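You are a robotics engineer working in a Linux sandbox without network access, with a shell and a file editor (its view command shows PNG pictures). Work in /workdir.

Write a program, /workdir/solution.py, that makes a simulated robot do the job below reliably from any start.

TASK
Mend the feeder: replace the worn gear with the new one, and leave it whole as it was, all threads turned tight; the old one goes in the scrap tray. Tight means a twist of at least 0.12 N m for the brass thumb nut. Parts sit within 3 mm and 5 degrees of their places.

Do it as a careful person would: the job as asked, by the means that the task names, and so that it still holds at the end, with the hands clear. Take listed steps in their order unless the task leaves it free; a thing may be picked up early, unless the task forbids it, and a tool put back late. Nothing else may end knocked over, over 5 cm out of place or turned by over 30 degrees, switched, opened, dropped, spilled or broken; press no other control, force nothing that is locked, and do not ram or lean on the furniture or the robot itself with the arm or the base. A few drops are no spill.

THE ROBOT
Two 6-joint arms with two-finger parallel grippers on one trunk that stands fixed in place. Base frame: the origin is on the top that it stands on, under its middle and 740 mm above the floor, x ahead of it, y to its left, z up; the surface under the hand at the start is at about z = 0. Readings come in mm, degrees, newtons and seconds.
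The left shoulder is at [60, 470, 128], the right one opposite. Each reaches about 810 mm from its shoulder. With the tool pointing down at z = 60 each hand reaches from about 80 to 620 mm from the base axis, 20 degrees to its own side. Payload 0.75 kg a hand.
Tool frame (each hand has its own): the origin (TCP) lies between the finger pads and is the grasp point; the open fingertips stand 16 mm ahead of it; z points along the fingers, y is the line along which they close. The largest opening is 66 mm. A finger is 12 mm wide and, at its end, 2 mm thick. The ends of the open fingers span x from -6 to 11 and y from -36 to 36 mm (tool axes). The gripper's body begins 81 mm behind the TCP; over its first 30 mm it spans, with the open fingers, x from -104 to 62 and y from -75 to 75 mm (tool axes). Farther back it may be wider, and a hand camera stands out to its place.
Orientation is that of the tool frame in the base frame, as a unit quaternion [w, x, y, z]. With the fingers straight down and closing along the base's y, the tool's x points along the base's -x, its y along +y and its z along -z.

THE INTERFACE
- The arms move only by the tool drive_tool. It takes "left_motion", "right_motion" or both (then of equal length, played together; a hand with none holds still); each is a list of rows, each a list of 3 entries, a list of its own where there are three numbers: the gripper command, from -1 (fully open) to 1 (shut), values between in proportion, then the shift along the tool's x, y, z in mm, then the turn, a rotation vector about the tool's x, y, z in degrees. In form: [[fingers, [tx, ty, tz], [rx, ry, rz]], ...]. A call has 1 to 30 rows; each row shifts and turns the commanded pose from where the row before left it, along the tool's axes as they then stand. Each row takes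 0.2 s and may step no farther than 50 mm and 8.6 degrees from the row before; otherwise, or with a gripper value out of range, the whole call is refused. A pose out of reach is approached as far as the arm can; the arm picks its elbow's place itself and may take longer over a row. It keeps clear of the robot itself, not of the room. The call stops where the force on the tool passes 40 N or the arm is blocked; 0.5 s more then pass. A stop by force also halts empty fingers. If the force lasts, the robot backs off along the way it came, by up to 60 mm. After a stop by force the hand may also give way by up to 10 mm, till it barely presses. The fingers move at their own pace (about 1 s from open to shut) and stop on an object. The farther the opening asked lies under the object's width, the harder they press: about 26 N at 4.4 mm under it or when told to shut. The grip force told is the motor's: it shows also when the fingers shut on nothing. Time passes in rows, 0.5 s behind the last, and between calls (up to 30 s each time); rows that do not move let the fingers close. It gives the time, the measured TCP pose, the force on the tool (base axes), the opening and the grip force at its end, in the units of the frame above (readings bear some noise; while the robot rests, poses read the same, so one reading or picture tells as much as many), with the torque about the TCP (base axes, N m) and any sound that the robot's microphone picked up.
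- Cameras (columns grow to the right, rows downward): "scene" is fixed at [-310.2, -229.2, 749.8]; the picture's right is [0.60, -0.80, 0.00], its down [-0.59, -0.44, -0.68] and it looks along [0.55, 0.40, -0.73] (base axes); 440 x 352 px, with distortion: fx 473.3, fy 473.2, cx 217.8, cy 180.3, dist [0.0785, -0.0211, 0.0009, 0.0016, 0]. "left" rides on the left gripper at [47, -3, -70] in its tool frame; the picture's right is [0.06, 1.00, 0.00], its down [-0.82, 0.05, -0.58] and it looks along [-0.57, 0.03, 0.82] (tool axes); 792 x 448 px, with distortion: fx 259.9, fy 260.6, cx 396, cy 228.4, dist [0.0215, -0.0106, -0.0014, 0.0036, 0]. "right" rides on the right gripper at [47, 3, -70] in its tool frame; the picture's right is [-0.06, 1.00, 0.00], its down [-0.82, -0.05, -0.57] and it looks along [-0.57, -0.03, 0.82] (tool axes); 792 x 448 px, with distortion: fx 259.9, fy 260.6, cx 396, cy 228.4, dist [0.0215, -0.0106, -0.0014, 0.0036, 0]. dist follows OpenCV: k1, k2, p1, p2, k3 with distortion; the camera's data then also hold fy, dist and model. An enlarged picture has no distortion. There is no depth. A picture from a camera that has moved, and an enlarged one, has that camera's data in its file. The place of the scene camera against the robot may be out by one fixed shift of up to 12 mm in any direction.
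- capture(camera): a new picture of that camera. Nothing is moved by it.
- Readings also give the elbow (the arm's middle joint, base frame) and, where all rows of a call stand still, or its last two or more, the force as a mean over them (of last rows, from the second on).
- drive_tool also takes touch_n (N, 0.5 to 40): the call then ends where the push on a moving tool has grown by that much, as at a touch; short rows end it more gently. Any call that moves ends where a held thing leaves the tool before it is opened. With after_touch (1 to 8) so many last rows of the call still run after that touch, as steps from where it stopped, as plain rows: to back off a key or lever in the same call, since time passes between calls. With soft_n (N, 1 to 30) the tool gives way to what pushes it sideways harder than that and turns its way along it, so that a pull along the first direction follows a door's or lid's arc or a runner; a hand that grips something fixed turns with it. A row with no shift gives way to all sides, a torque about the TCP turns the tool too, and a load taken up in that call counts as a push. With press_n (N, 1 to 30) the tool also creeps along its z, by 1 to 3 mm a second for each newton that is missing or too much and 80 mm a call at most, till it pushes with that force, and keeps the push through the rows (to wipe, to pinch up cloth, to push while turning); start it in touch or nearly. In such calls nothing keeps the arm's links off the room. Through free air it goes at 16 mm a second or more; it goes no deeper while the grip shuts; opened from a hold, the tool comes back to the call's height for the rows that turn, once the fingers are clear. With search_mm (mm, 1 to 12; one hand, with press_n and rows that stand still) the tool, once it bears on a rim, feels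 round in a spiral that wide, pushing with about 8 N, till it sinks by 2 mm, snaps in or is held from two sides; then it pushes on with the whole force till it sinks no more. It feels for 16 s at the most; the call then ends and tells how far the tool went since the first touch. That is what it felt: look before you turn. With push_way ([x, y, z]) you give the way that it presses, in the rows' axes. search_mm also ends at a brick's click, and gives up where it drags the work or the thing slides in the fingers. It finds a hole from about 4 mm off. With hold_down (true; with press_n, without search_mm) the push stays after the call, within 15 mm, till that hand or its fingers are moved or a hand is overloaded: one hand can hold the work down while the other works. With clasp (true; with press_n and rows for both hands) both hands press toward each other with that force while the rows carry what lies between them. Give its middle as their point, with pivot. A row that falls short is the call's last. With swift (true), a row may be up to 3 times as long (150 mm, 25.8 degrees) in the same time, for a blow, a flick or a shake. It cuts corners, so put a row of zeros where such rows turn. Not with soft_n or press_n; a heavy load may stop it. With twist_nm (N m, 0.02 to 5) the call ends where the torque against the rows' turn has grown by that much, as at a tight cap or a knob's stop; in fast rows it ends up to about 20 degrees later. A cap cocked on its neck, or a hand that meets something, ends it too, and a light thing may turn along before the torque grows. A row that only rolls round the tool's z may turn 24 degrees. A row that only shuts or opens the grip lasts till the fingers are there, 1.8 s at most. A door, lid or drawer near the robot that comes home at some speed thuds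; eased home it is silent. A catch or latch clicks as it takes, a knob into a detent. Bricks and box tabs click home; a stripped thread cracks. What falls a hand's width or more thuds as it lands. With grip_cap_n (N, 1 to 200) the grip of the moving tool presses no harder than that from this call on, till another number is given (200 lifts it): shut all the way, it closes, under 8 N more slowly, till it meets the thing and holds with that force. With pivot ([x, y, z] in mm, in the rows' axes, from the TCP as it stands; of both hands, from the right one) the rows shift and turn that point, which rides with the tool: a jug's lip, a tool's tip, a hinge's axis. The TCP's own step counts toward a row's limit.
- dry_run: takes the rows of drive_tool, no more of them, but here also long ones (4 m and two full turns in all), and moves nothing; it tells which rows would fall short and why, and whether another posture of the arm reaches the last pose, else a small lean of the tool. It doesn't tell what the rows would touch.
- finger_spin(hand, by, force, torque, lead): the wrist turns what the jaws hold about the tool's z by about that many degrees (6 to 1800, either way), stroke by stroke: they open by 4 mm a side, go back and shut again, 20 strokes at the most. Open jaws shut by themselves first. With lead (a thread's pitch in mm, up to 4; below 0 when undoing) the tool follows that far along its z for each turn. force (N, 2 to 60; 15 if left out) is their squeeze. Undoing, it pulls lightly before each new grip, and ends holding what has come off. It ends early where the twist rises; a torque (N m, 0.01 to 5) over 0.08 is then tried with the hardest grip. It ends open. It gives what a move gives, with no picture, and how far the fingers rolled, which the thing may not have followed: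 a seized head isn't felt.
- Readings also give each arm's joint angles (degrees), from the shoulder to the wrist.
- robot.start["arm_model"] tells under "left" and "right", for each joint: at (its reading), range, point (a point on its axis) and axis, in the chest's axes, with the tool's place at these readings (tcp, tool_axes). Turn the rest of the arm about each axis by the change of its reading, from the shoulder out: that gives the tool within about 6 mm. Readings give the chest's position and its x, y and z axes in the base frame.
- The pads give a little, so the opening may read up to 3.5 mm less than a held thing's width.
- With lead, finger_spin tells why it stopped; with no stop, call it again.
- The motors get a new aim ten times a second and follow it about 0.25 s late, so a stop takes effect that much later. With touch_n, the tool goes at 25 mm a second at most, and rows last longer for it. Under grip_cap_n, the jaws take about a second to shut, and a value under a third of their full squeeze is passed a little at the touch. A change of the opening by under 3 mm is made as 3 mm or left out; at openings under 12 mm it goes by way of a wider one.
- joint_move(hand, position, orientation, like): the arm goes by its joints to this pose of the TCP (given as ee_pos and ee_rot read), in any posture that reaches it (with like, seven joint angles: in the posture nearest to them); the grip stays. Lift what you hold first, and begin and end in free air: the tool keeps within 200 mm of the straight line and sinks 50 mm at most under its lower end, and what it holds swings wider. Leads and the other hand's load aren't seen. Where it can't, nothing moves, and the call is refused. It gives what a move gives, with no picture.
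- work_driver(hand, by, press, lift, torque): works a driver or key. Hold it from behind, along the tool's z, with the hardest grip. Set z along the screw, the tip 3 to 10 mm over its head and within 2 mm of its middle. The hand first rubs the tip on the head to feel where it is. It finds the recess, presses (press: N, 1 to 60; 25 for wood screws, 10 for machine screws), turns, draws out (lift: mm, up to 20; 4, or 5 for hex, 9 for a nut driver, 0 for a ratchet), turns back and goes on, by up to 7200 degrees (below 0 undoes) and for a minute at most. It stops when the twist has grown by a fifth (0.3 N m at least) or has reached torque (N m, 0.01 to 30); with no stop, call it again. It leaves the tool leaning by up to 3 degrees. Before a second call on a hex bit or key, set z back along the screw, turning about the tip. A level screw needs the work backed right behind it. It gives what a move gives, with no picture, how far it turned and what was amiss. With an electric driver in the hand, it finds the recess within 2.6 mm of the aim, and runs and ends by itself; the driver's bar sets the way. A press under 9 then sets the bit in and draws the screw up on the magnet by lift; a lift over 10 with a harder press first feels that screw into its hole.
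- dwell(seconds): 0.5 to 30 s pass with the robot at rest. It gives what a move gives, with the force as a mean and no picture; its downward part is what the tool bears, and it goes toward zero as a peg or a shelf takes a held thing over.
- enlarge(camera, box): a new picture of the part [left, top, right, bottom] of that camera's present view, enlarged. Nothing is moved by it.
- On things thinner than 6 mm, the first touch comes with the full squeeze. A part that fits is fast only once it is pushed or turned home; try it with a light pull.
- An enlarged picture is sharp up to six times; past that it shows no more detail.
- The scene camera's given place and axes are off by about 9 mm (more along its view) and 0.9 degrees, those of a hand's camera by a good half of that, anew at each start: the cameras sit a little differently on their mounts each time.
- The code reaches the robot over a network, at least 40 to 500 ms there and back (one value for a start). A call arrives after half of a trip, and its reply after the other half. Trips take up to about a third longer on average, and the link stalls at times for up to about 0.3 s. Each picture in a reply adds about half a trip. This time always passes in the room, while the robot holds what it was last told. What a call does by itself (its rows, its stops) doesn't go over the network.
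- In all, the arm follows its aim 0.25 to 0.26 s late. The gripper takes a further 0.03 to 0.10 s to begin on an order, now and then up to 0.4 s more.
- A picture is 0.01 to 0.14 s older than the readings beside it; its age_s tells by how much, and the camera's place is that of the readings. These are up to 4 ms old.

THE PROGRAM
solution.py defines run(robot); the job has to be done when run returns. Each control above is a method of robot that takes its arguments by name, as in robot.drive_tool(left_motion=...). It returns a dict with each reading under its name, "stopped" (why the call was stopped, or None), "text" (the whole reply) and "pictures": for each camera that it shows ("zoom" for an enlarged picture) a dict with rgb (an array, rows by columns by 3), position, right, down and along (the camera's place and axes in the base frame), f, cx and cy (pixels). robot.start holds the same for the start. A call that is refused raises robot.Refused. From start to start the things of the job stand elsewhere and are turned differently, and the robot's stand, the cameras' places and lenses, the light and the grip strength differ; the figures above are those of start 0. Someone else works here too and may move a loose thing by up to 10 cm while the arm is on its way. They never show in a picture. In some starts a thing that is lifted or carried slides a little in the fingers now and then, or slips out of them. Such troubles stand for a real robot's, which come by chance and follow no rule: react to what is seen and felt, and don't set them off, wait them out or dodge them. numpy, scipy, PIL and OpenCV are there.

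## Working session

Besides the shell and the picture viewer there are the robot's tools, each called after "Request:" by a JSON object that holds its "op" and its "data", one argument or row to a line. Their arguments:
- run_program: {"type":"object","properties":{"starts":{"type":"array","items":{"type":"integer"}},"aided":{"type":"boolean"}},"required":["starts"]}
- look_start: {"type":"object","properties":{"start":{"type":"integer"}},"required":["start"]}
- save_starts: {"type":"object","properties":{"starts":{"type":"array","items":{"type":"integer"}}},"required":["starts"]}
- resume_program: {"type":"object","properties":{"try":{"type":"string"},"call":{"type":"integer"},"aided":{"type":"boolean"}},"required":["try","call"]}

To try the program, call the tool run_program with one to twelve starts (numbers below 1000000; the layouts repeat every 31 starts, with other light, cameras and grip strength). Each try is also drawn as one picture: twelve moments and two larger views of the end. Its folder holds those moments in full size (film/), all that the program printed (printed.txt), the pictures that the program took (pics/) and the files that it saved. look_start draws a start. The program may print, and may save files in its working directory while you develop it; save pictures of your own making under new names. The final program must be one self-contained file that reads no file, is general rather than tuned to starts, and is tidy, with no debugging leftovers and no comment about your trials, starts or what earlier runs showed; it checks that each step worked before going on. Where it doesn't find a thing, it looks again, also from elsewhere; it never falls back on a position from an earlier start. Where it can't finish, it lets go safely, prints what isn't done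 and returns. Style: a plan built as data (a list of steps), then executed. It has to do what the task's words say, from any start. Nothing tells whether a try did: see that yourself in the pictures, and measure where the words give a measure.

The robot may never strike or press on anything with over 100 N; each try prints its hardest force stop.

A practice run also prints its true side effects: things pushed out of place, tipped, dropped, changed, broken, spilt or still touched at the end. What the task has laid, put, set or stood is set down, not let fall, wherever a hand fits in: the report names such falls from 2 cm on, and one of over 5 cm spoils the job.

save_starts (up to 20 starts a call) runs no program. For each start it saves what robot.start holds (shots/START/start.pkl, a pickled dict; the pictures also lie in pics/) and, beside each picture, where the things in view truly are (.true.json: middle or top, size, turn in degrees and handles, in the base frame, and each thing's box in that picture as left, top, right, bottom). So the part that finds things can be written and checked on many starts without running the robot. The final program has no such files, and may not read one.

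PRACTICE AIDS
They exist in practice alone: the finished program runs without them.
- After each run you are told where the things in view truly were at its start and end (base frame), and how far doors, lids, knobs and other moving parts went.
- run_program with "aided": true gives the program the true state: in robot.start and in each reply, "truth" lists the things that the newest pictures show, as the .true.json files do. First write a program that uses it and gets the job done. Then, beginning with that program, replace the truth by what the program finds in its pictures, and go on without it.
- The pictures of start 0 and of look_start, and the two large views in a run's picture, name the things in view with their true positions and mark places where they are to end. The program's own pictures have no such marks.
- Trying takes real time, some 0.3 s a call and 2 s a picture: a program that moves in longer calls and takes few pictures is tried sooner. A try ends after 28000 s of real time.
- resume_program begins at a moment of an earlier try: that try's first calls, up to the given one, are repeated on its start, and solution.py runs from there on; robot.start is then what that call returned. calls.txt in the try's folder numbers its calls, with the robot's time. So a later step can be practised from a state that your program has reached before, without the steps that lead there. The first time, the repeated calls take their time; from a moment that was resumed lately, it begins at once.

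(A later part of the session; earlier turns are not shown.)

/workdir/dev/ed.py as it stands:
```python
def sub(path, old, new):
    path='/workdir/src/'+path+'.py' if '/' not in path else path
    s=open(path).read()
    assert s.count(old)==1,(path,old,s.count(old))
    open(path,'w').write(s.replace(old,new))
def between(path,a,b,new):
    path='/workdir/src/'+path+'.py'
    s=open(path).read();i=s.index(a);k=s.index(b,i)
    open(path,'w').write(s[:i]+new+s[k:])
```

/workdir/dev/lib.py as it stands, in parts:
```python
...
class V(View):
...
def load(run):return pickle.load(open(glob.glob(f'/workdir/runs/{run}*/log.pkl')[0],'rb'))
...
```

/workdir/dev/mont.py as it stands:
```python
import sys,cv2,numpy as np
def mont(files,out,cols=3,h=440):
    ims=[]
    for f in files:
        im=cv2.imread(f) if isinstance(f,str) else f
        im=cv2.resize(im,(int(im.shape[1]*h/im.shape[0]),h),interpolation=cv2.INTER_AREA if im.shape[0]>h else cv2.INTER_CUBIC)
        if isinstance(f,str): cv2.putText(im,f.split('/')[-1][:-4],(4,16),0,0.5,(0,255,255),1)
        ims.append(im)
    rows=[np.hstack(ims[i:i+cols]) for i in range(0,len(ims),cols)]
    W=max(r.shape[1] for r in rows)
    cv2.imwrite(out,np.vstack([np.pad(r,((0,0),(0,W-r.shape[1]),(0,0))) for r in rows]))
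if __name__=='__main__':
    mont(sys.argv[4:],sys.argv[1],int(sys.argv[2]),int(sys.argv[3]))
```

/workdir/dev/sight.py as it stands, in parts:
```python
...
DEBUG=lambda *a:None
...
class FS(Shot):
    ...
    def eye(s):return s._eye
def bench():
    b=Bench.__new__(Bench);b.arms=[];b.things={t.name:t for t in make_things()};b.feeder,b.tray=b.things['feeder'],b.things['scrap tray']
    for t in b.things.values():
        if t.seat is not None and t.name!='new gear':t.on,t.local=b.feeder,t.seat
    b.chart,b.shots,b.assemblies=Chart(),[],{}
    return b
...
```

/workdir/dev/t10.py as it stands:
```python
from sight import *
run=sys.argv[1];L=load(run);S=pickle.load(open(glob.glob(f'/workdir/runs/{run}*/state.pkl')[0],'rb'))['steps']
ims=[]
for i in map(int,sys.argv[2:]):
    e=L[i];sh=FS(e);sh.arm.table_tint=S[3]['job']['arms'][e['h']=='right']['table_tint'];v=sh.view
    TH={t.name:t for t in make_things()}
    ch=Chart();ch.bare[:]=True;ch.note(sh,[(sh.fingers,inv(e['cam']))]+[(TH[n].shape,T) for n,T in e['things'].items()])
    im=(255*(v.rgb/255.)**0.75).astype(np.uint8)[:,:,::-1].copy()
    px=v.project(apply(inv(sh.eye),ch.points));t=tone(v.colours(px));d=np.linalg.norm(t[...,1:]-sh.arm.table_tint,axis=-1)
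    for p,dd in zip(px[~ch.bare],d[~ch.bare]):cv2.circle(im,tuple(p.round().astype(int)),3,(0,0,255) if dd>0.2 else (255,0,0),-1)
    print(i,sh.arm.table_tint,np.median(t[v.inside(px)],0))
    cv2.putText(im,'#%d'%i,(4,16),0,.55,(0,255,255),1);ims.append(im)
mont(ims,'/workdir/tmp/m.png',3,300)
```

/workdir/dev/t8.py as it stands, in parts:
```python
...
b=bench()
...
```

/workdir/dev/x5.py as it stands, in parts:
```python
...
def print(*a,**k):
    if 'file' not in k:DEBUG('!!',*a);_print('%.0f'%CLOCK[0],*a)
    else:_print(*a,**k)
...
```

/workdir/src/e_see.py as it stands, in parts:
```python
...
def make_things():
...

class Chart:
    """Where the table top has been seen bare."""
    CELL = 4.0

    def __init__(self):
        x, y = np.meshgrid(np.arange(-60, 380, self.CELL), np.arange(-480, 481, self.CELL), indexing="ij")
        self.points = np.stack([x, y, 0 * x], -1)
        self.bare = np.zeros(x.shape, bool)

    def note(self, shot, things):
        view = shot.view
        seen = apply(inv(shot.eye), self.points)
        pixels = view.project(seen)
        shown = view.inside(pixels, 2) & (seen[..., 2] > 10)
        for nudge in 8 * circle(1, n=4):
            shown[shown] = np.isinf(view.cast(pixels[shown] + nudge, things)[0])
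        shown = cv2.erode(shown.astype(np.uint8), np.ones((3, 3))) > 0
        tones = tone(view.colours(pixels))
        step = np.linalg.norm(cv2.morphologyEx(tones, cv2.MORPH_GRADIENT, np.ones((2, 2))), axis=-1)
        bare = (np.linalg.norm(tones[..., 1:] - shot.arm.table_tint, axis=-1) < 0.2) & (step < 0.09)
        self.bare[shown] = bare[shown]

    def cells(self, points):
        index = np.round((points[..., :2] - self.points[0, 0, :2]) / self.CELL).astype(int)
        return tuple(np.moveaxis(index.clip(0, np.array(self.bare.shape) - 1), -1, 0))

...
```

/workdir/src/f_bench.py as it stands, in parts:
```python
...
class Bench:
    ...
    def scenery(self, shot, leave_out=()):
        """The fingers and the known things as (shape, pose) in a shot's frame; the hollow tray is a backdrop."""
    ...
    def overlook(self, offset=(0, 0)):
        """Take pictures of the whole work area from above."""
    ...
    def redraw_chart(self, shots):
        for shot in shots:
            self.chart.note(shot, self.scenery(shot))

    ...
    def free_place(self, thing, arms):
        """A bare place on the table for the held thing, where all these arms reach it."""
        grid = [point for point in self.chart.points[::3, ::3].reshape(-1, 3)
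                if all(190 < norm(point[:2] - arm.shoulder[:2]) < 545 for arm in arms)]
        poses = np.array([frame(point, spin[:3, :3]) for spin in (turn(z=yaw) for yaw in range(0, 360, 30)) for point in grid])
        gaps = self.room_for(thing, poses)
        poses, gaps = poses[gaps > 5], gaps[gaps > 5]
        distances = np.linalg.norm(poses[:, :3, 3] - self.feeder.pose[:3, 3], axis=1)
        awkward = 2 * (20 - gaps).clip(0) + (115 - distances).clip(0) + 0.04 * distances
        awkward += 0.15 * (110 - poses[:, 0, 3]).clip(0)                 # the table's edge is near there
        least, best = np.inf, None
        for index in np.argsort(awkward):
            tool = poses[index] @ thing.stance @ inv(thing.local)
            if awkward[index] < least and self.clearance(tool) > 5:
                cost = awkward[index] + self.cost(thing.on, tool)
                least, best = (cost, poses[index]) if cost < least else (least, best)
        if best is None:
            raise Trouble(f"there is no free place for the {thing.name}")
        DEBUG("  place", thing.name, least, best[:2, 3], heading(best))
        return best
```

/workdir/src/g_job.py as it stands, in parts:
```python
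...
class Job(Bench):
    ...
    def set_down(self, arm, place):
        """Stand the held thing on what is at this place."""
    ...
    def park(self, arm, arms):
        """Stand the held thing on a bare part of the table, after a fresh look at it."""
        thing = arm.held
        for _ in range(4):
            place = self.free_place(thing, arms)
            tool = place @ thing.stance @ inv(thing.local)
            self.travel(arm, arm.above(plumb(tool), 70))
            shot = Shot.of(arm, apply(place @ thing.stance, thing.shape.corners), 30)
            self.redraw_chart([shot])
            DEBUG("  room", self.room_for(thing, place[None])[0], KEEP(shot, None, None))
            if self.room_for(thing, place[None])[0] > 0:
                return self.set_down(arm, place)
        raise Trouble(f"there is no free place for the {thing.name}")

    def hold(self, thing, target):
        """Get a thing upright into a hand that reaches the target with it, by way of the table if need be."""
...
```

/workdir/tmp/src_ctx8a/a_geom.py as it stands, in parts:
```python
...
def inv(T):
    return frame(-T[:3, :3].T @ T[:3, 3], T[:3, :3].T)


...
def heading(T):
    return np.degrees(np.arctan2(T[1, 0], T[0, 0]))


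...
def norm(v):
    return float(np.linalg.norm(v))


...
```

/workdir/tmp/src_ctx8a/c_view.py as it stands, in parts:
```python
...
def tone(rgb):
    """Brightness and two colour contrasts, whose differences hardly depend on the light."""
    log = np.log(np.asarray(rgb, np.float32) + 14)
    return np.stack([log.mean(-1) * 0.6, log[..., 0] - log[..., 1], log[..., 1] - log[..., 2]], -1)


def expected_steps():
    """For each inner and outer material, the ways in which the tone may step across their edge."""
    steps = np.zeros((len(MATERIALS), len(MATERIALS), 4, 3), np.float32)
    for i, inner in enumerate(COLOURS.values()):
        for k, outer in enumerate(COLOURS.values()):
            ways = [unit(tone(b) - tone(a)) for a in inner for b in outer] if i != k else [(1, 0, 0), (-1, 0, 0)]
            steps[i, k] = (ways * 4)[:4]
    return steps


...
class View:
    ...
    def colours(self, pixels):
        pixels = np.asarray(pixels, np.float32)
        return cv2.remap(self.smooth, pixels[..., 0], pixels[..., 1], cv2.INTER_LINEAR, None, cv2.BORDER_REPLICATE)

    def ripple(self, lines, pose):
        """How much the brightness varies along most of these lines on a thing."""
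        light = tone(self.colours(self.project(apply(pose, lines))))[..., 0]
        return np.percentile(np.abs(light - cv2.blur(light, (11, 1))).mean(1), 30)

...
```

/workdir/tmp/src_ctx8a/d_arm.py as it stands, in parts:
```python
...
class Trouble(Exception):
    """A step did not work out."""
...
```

View /workdir/tmp/m.png

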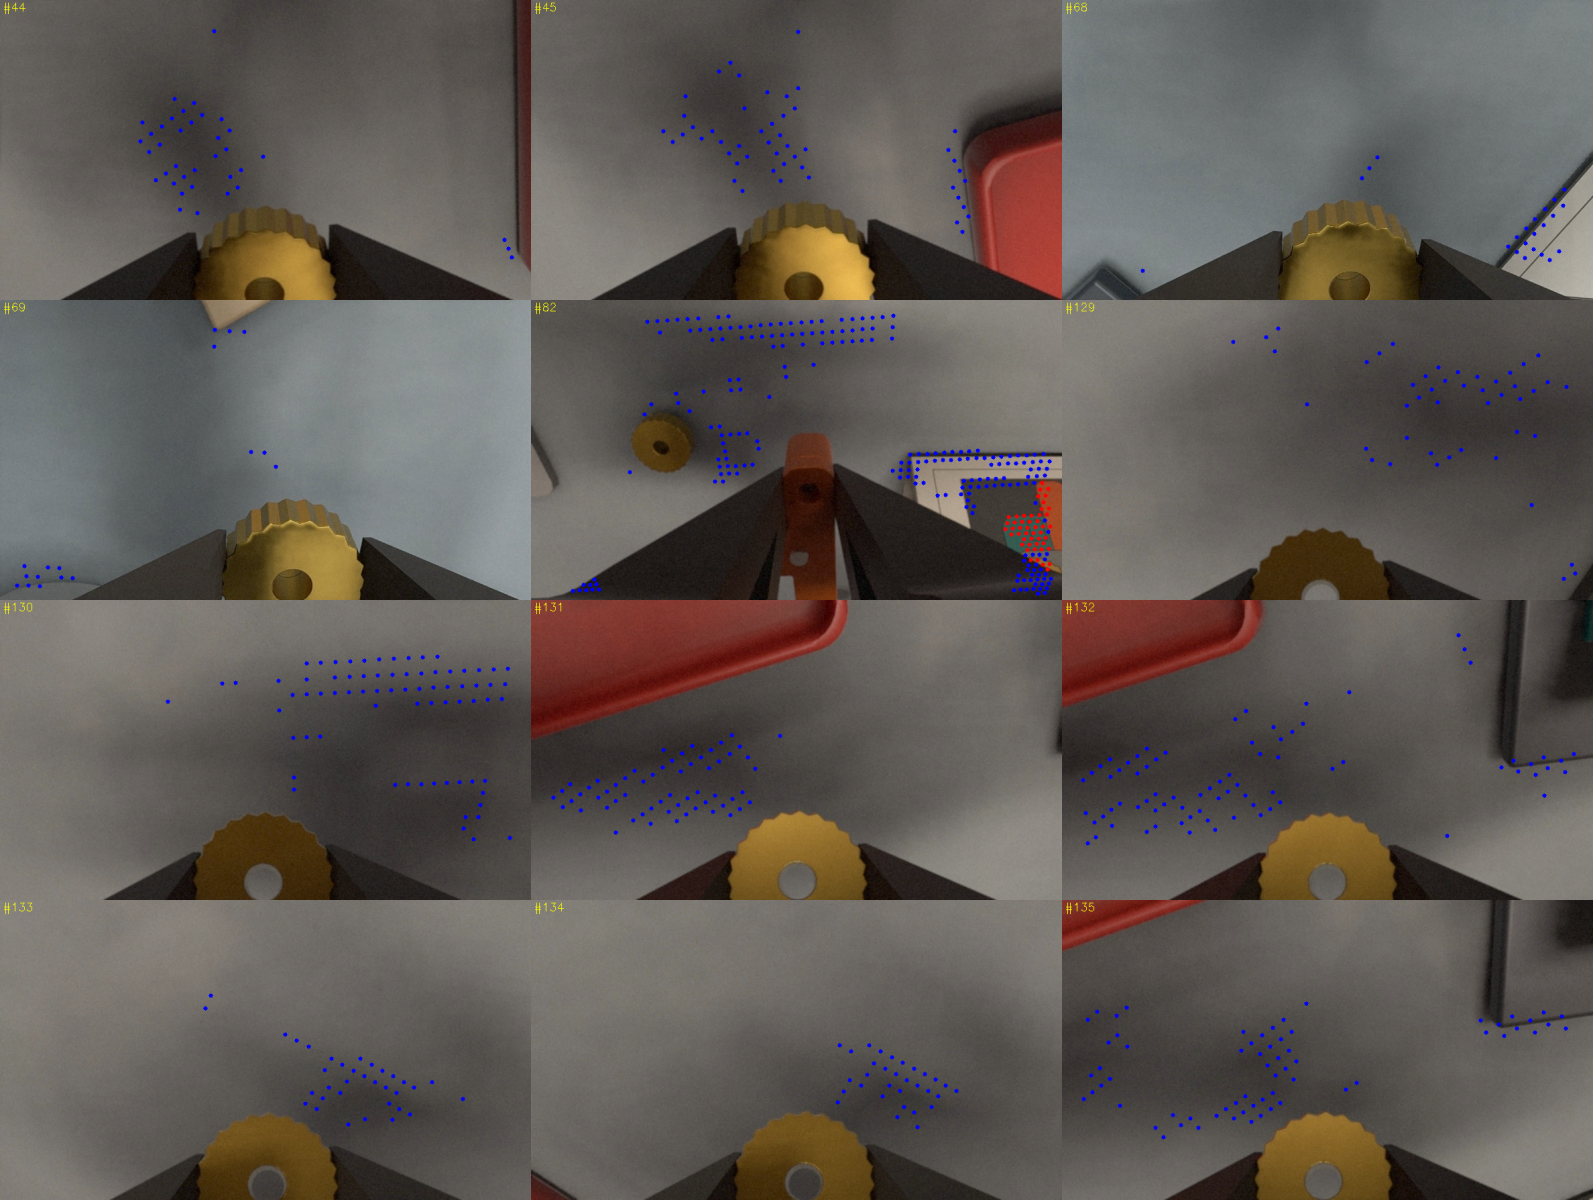

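```bash
cd /workdir; PYTHONPATH=dev python3 - <<'E'
from ed import *
sub('e_see','''        tones = tone(view.colours(pixels))
        step = np.linalg.norm(cv2.morphologyEx(tones, cv2.MORPH_GRADIENT, np.ones((2, 2))), axis=-1)
        bare = (np.linalg.norm(tones[..., 1:] - shot.arm.table_tint, axis=-1) < 0.2) & (step < 0.09)
''','''        tones = tone(view.colours(pixels))
        plain = (steps_in(tones, 2) < 0.09) | (view.sharpness(pixels, self.CELL * view.f / shot.eye[2, 3]) < SHARP)
        bare = (np.linalg.norm(tones[..., 1:] - shot.arm.table_tint, axis=-1) < 0.2) & plain
''')
sub('e_see','''class Chart:
''','''SHARP = 0.07


class Chart:
''')
sub('c_view','''def expected_steps():''','''def steps_in(tones, width):
    return np.linalg.norm(cv2.morphologyEx(tones, cv2.MORPH_GRADIENT, np.ones((width, width))), axis=-1)


def expected_steps():''')
sub('c_view','''    def ripple(self, lines, pose):''','''    def sharpness(self, pixels, reach):
        """The steepest step in tone near these pixels; the edge of a shadow is soft."""
        steep = steps_in(cv2.GaussianBlur(tone(self.smooth), (0, 0), 1.2), 4)
        steep = cv2.dilate(steep, np.ones((2 * int(reach) + 1,) * 2))
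        return cv2.remap(steep, *np.float32(np.moveaxis(pixels, -1, 0)), cv2.INTER_NEAREST)

    def ripple(self, lines, pose):''')
E
cd dev; cat > t11.py <<'E'
from sight import *
import lib
TH={t.name:t for t in make_things()};rows=[]
for f in sorted(glob.glob('/workdir/runs/041*/debug.txt')):
    run=f.split('/')[-2];L=load(run);out=[]
    for l in open(f):
        w=l.split()
        if w[1:2]==['room']:
            i=int(w[-1][1:]);e=L[i];sh=FS(e);v=sh.view
            steep=steps_in(cv2.GaussianBlur(tone(v.smooth),(0,0),1.2),4)
            out.append((i,w[2],int(1000*np.median(steep)),int(1000*np.median(cv2.dilate(steep,np.ones((41,41)))[:200,200:600]))))
    print(run,out)
E
python3 t11.py; python3 t10.py 041_start63 44 45 68 69 82 129 130 131 132 133 134 135 >/dev/null
```

```text
041_start54 [(35, '39.15', 7, 15), (57, '19.99', 10, 23), (63, '28.00', 17, 48), (69, '23.18', 9, 26), (81, '23.18', 8, 22)]
041_start59 [(41, '36.79', 11, 18), (63, '0.00', 7, 20), (64, '14.39', 9, 22), (70, '20.00', 10, 27), (76, '19.99', 13, 24)]
041_start62 [(63, '0.00', 7, 17), (64, '24.79', 8, 18), (86, '25.59', 8, 17), (92, '19.99', 9, 31), (98, '14.39', 10, 24), (131, '0.00', 12, 19), (132, '0.00', 10, 21), (133, '4.00', 12, 19)]
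041_start63 [(43, '0.00', 19, 41), (44, '0.00', 20, 47), (45, '0.00', 21, 45), (46, '4.00', 18, 43), (68, '0.00', 14, 28), (69, '0.00', 15, 31), (70, '8.79', 17, 31), (76, '4.00', 20, 41), (82, '0.00', 26, 54), (83, '24.79', 19, 35), (129, '0.00', 19, 48), (130, '0.00', 20, 36), (131, '0.00', 23, 67), (132, '0.00', 25, 37), (133, '0.00', 16, 30), (134, '0.00', 17, 33), (135, '0.00', 21, 36)]
041_start64 [(35, '36.00', 9, 26), (63, '29.58', 15, 28), (69, '21.58', 16, 29), (75, '0.00', 8, 29), (76, '21.58', 10, 27)]
041_start65 [(35, '25.58', 8, 21), (57, '16.79', 9, 24), (63, '16.79', 10, 28), (69, '19.99', 12, 20)]
041_start66 [(35, '46.36', 13, 26), (61, '40.00', 13, 30), (67, '23.18', 14, 35), (73, '26.36', 13, 33)]
041_start67 [(35, '26.36', 11, 30), (62, '4.00', 17, 32), (68, '26.36', 15, 33), (74, '24.00', 12, 34), (97, '5.60', 15, 32)]
041_start68 [(35, '4.00', 15, 26), (57, '28.00', 17, 32), (63, '8.79', 14, 31), (69, '31.19', 11, 31)]
041_start69 [(41, '37.58', 13, 23), (63, '23.18', 7, 15), (69, '4.00', 11, 21), (75, '0.00', 10, 19), (76, '0.00', 11, 22), (77, '0.00', 11, 23), (78, '8.00', 12, 17)]
041_start70 [(41, '32.00', 8, 18), (63, '24.00', 6, 15), (69, '14.39', 14, 38), (75, '19.99', 11, 17)]
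041_start71 [(35, '8.79', 8, 18), (81, '11.20', 8, 18), (87, '16.80', 13, 71), (93, '12.79', 11, 19)]
```

View /workdir/tmp/m.png

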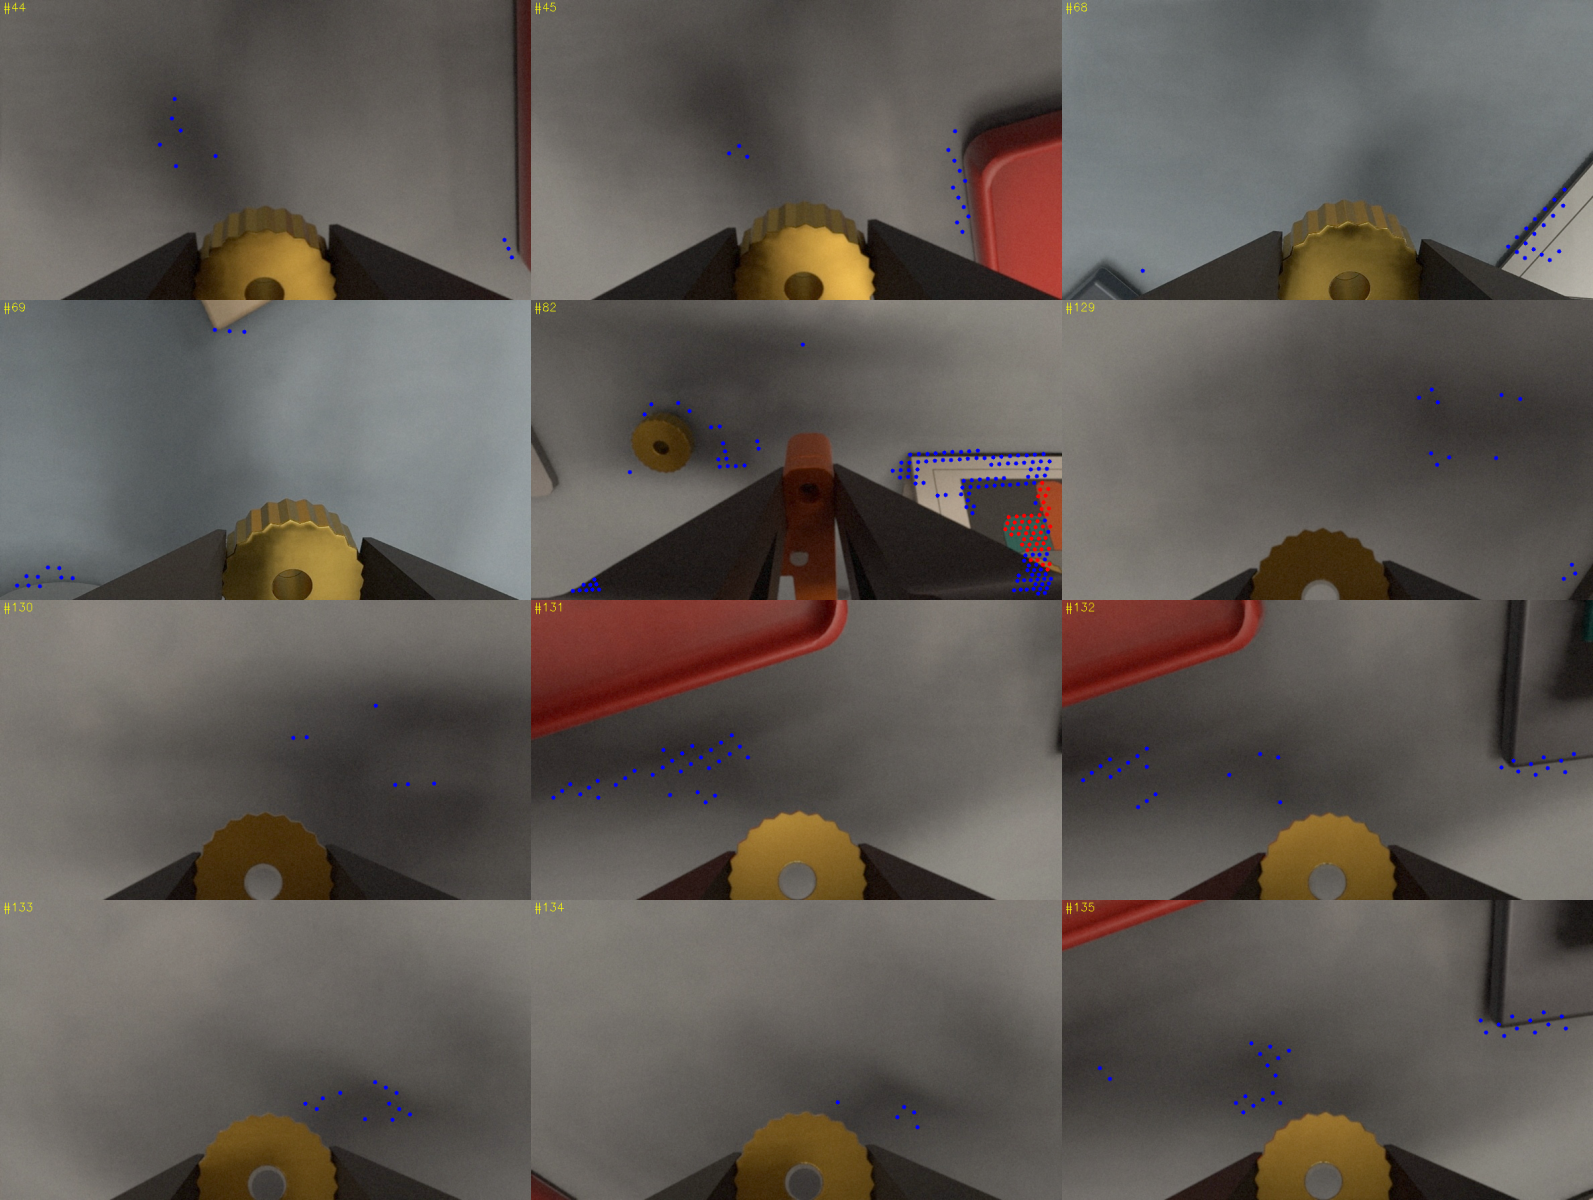

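```bash
cd /workdir; PYTHONPATH=dev python3 - <<'E'
from ed import *
sub('c_view','''def steps_in(tones, width):
    return np.linalg.norm(cv2.morphologyEx(tones, cv2.MORPH_GRADIENT, np.ones((width, width))), axis=-1)


''','')
between('c_view','    def sharpness(','    def ripple(','''    def sharpness(self, pixels, reach):
        """The steepest step in brightness near these pixels; the edge of a shadow is soft."""
        light = cv2.GaussianBlur(tone(self.smooth)[..., 0], (0, 0), 1.0)
        steep = cv2.dilate(cv2.morphologyEx(light, cv2.MORPH_GRADIENT, np.ones((4, 4))), np.ones((2 * int(reach) + 1,) * 2))
        return cv2.remap(steep, *np.float32(np.moveaxis(pixels, -1, 0)), cv2.INTER_NEAREST)

''')
sub('e_see','''        plain = (steps_in(tones, 2) < 0.09) | (view.sharpness(pixels, self.CELL * view.f / shot.eye[2, 3]) < SHARP)
''','''        step = np.linalg.norm(cv2.morphologyEx(tones, cv2.MORPH_GRADIENT, np.ones((2, 2))), axis=-1)
        plain = (step < 0.09) | (view.sharpness(pixels, self.CELL * view.f / shot.eye[2, 3]) < SHARP)
''')
sub('e_see','SHARP = 0.07','SHARP = 0.05')
E
cd dev; python3 t10.py 041_start63 44 131 135 82 132 133 3 4 5 6 7 8 >/dev/null; grep -n overview ../runs/041_start63/debug.txt | head
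```

```text
7:41   overview #2
8:44   overview #3
9:47   overview #4
10:54   overview #5
11:56   overview #6
12:59   overview #7
```

View /workdir/tmp/m.png

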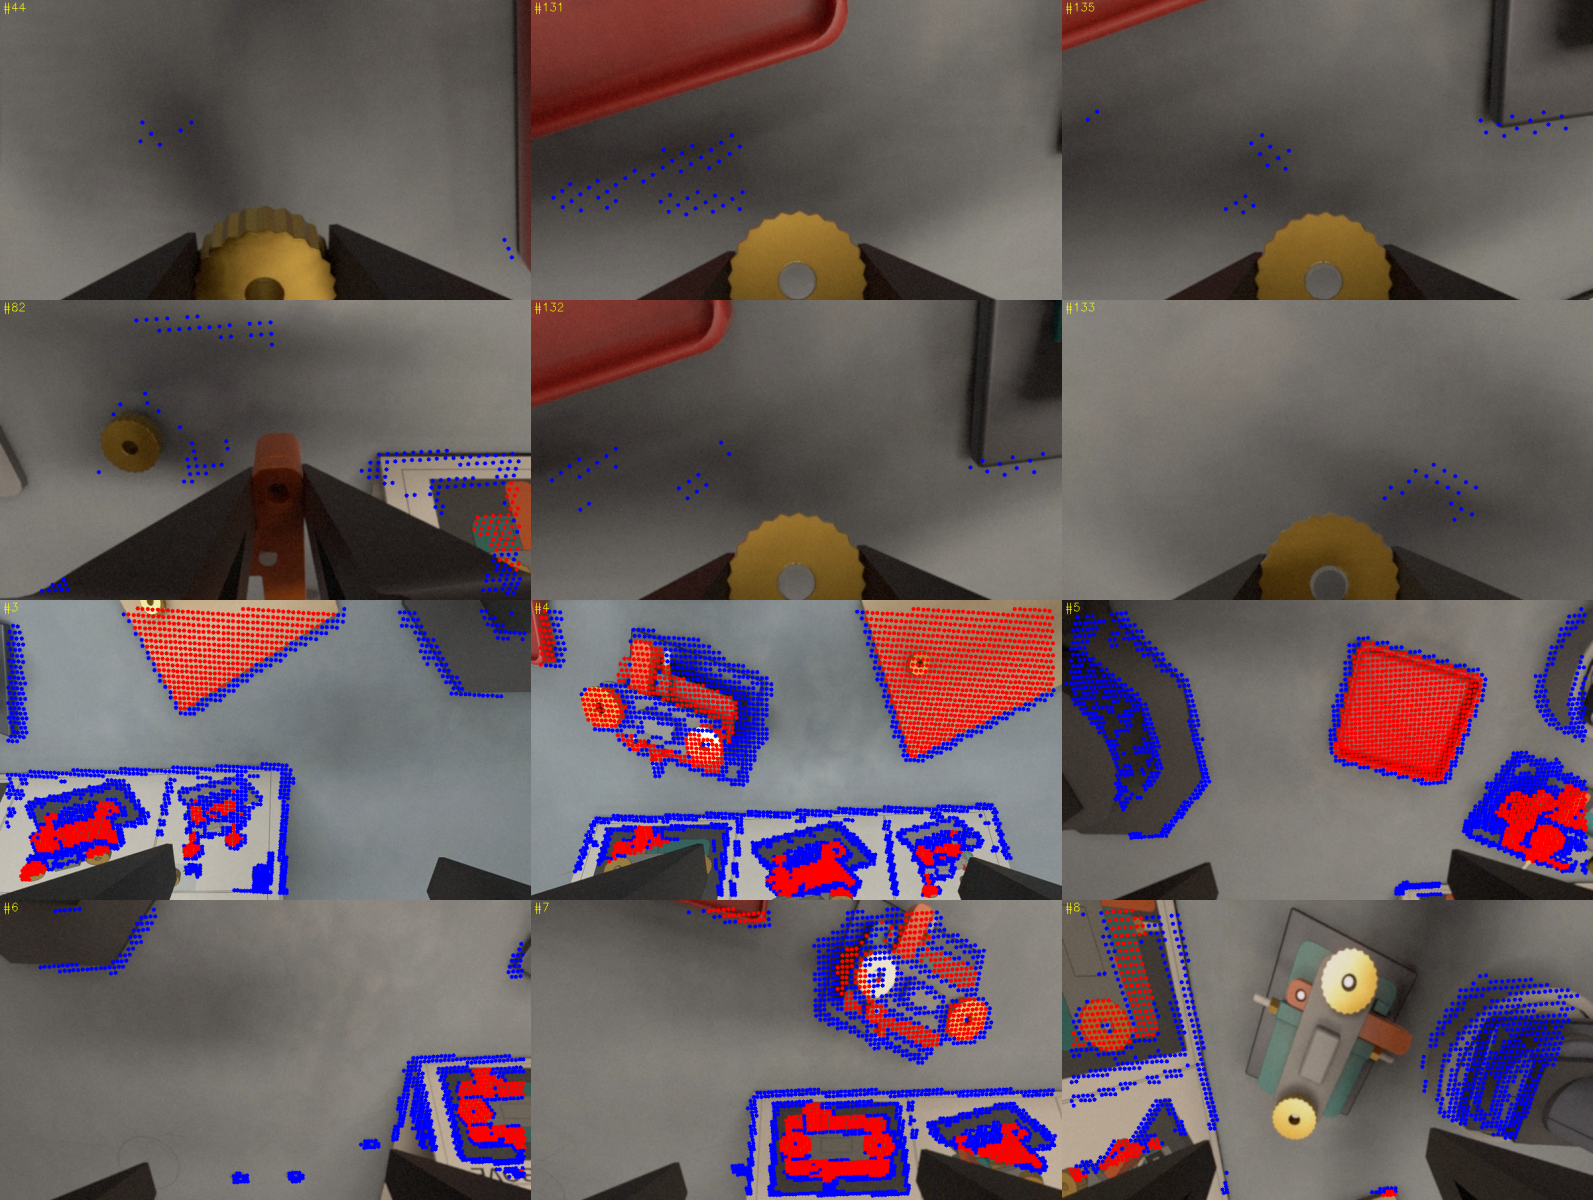

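```bash
cd /workdir/dev; cat > t11.py <<'E'
from sight import *
def st(v,s=1.0):
    light = cv2.GaussianBlur(tone(v.smooth)[..., 0], (0, 0), s)
    return cv2.morphologyEx(light, cv2.MORPH_GRADIENT, np.ones((4, 4)))
def st2(v):
    light = tone(v.smooth)[..., 0]
    return np.abs(cv2.GaussianBlur(light,(0,0),1.0)-cv2.GaussianBlur(light,(0,0),3.0))
L=load('041_start63');ims=[]
for i in (44,131,82,133,4,7):
    v=V(L[i]);ims+=[cv2.applyColorMap((st(v)*255/0.15).clip(0,255).astype(np.uint8),cv2.COLORMAP_JET),cv2.applyColorMap((st2(v)*255/0.04).clip(0,255).astype(np.uint8),cv2.COLORMAP_JET)]
v=V(load('036_start3')[3]);ims+=[cv2.applyColorMap((st(v)*255/0.15).clip(0,255).astype(np.uint8),cv2.COLORMAP_JET),cv2.applyColorMap((st2(v)*255/0.04).clip(0,255).astype(np.uint8),cv2.COLORMAP_JET)]
mont(ims,'/workdir/tmp/m.png',4,230)
E
python3 t11.py
```

```text
(no output)
```

View /workdir/tmp/m.png

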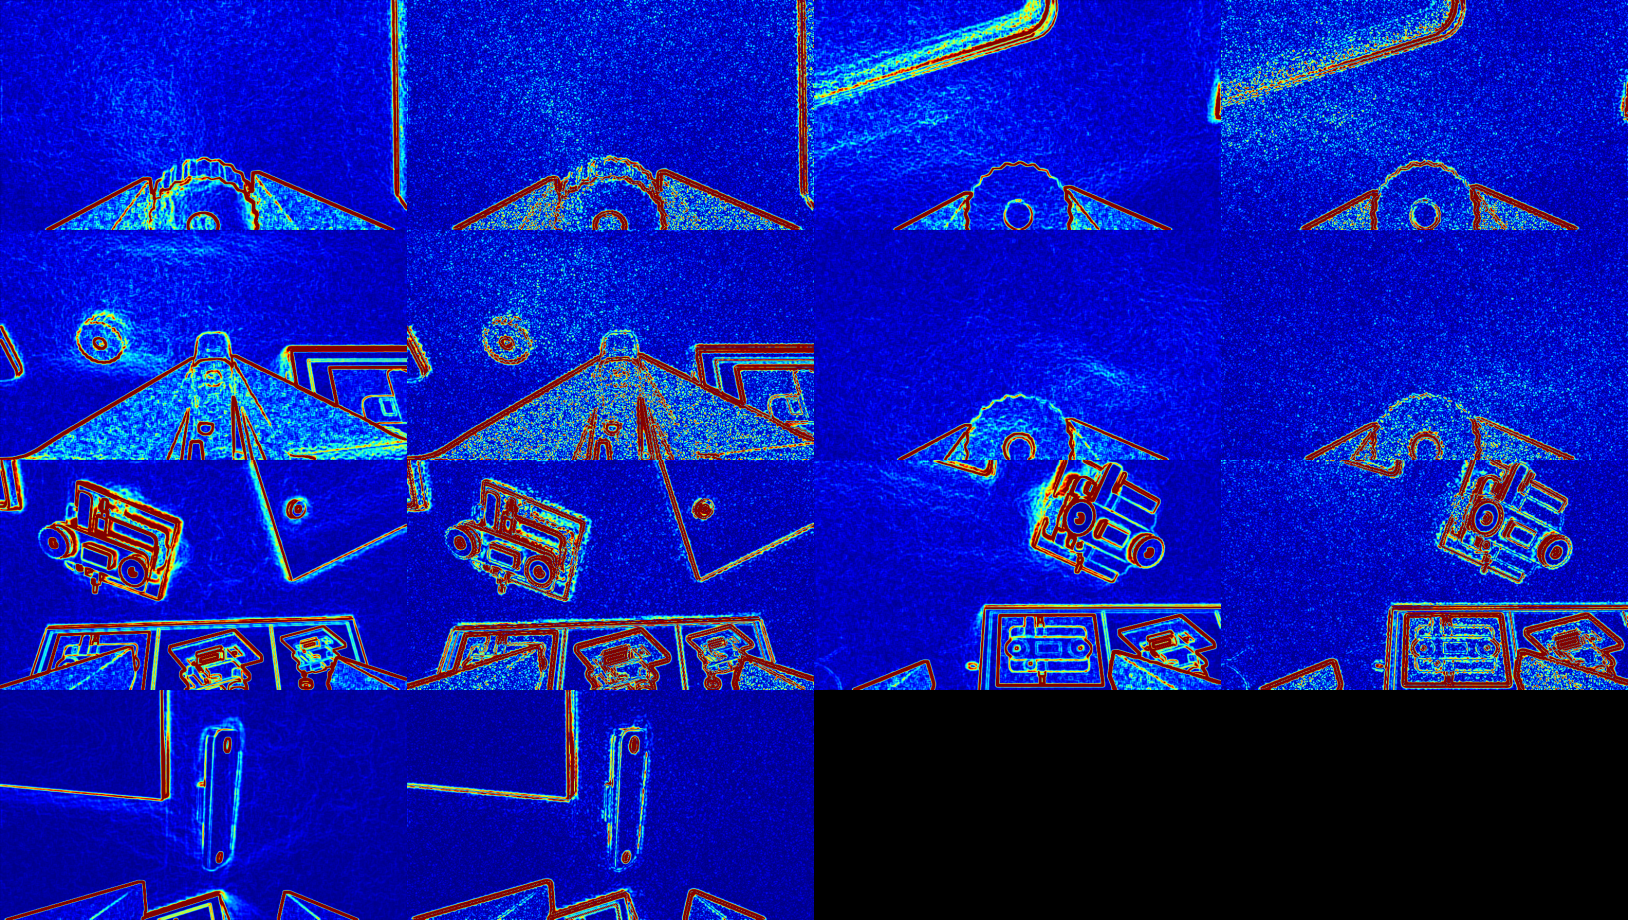

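```bash
cd /workdir; PYTHONPATH=dev python3 - <<'E'
from ed import *
between('e_see','        tones = tone(view.colours(pixels))\n        step','    def cells(','''        tinted = np.linalg.norm(tone(view.colours(pixels))[..., 1:] - shot.arm.table_tint, axis=-1) > 0.2
        edged = view.sharpness(pixels, 0.7 * self.CELL * view.f / shot.eye[2, 3]) > 0.09
        self.bare[shown] = ~(tinted | edged)[shown]

''')
sub('e_see','''SHARP = 0.05


''','')
sub('g_job','''            place = self.free_place(thing, arms)
            tool =''','''            place = self.free_place(thing, arms)
            if place is None:
                break
            tool =''')
sub('g_job','''                return self.set_down(arm, place)
        raise''','''                return self.set_down(arm, place)
        self.overlook()
        self.redraw_chart(self.shots)
        raise''')
sub('f_bench','''        if best is None:
            raise Trouble(f"there is no free place for the {thing.name}")
        DEBUG("  place", thing.name, least, best[:2, 3], heading(best))
''','''        DEBUG("  place", thing.name, least, best is not None and (best[:2, 3], heading(best)))
''')
sub('f_bench','''"""A bare place on the table for the held thing, where all these arms reach it."""''','''"""A bare place on the table for the held thing where all these arms reach it, or None."""''')
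E
cd dev; cat > t12.py <<'E'
from sight import *
ims=[]
for f in sorted(glob.glob('/workdir/runs/041*/debug.txt')):
    run=f.split('/')[-2];L=load(run);S=pickle.load(open(f.replace('debug.txt','state.pkl'),'rb'))['steps'][2]['job']
    idx=[int(l.split('#')[-1]) for l in open(f) if ' overview #' in l][:6];b=bench()
    for n,(on,l) in S['things'].items():
        if on is None:b.things[n].local=l
    for i in idx:
        sh=FS(L[i]);sh.arm.table_tint=S['arms'][L[i]['h']=='right']['table_tint'];b.chart.note(sh,b.scenery(sh))
    im=np.stack([S['bare'],b.chart.bare,b.chart.bare],-1).astype(np.uint8)*255
    ims.append(cv2.resize(im[::-1,::-1],None,fx=2,fy=2,interpolation=cv2.INTER_NEAREST))
    bad=0
    for l in open(f):
        w=l.split()
        if w[1:2]==['room']:
            e=L[int(w[-1][1:])];sh=FS(e);sh.arm.table_tint=S['arms'][e['h']=='right']['table_tint'];ch=Chart();ch.bare[:]=True
            ch.note(sh,[(sh.fingers,inv(e['cam']))]+[(b.things[n].shape,T) for n,T in e['things'].items()])
            c=(sh.eye@e['things'][e['held']])[:2,3];near=np.linalg.norm(ch.points[...,:2]-c,axis=-1)<25
            print((~ch.bare&near).sum(),end=' ')
    print(run)
mont(ims,'/workdir/tmp/m.png',3,220)
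E
python3 t12.py
```

```text
0 0 0 0 0 041_start54
0 0 0 0 0 041_start59
0 0 0 0 0 0 0 0 041_start62
0 0 0 0 0 0 0 0 0 0 0 0 0 0 0 0 0 041_start63
0 0 0 0 0 041_start64
0 0 0 0 041_start65
0 0 0 0 041_start66
0 0 0 0 0 041_start67
0 0 0 0 041_start68
0 0 0 0 0 0 0 041_start69
0 0 0 0 041_start70
12 4 0 15 041_start71
```

View /workdir/tmp/m.png

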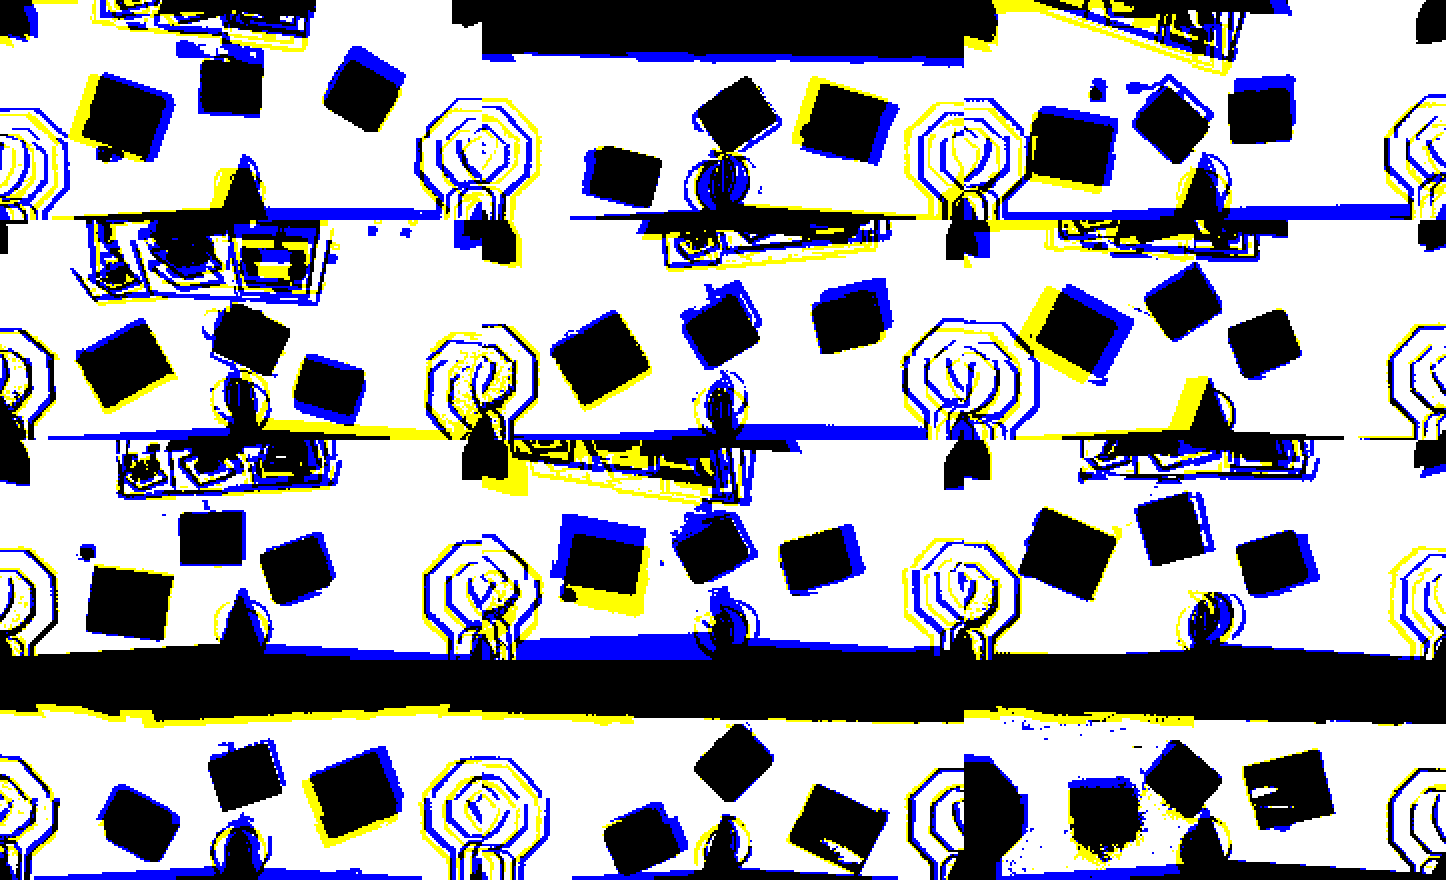

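```bash
cd /workdir/dev; python3 t10.py 041_start71 2 3 4 5 6 7 35 81 93
```

```text
2 [-0.1   0.09] [2.95 0.1  0.07]
3 [-0.1   0.09] [2.99 0.13 0.09]
4 [-0.1   0.09] [3.   0.1  0.08]
5 [-0.03  0.01] [ 3.16 -0.03  0.02]
6 [-0.03  0.01] [3.03 0.04 0.09]
7 [-0.03  0.01] [2.96 0.05 0.06]
35 [-0.1   0.09] [2.85 0.1  0.07]
81 [-0.1   0.09] [2.9  0.09 0.07]
93 [-0.1   0.09] [2.55 0.18 0.1 ]
```

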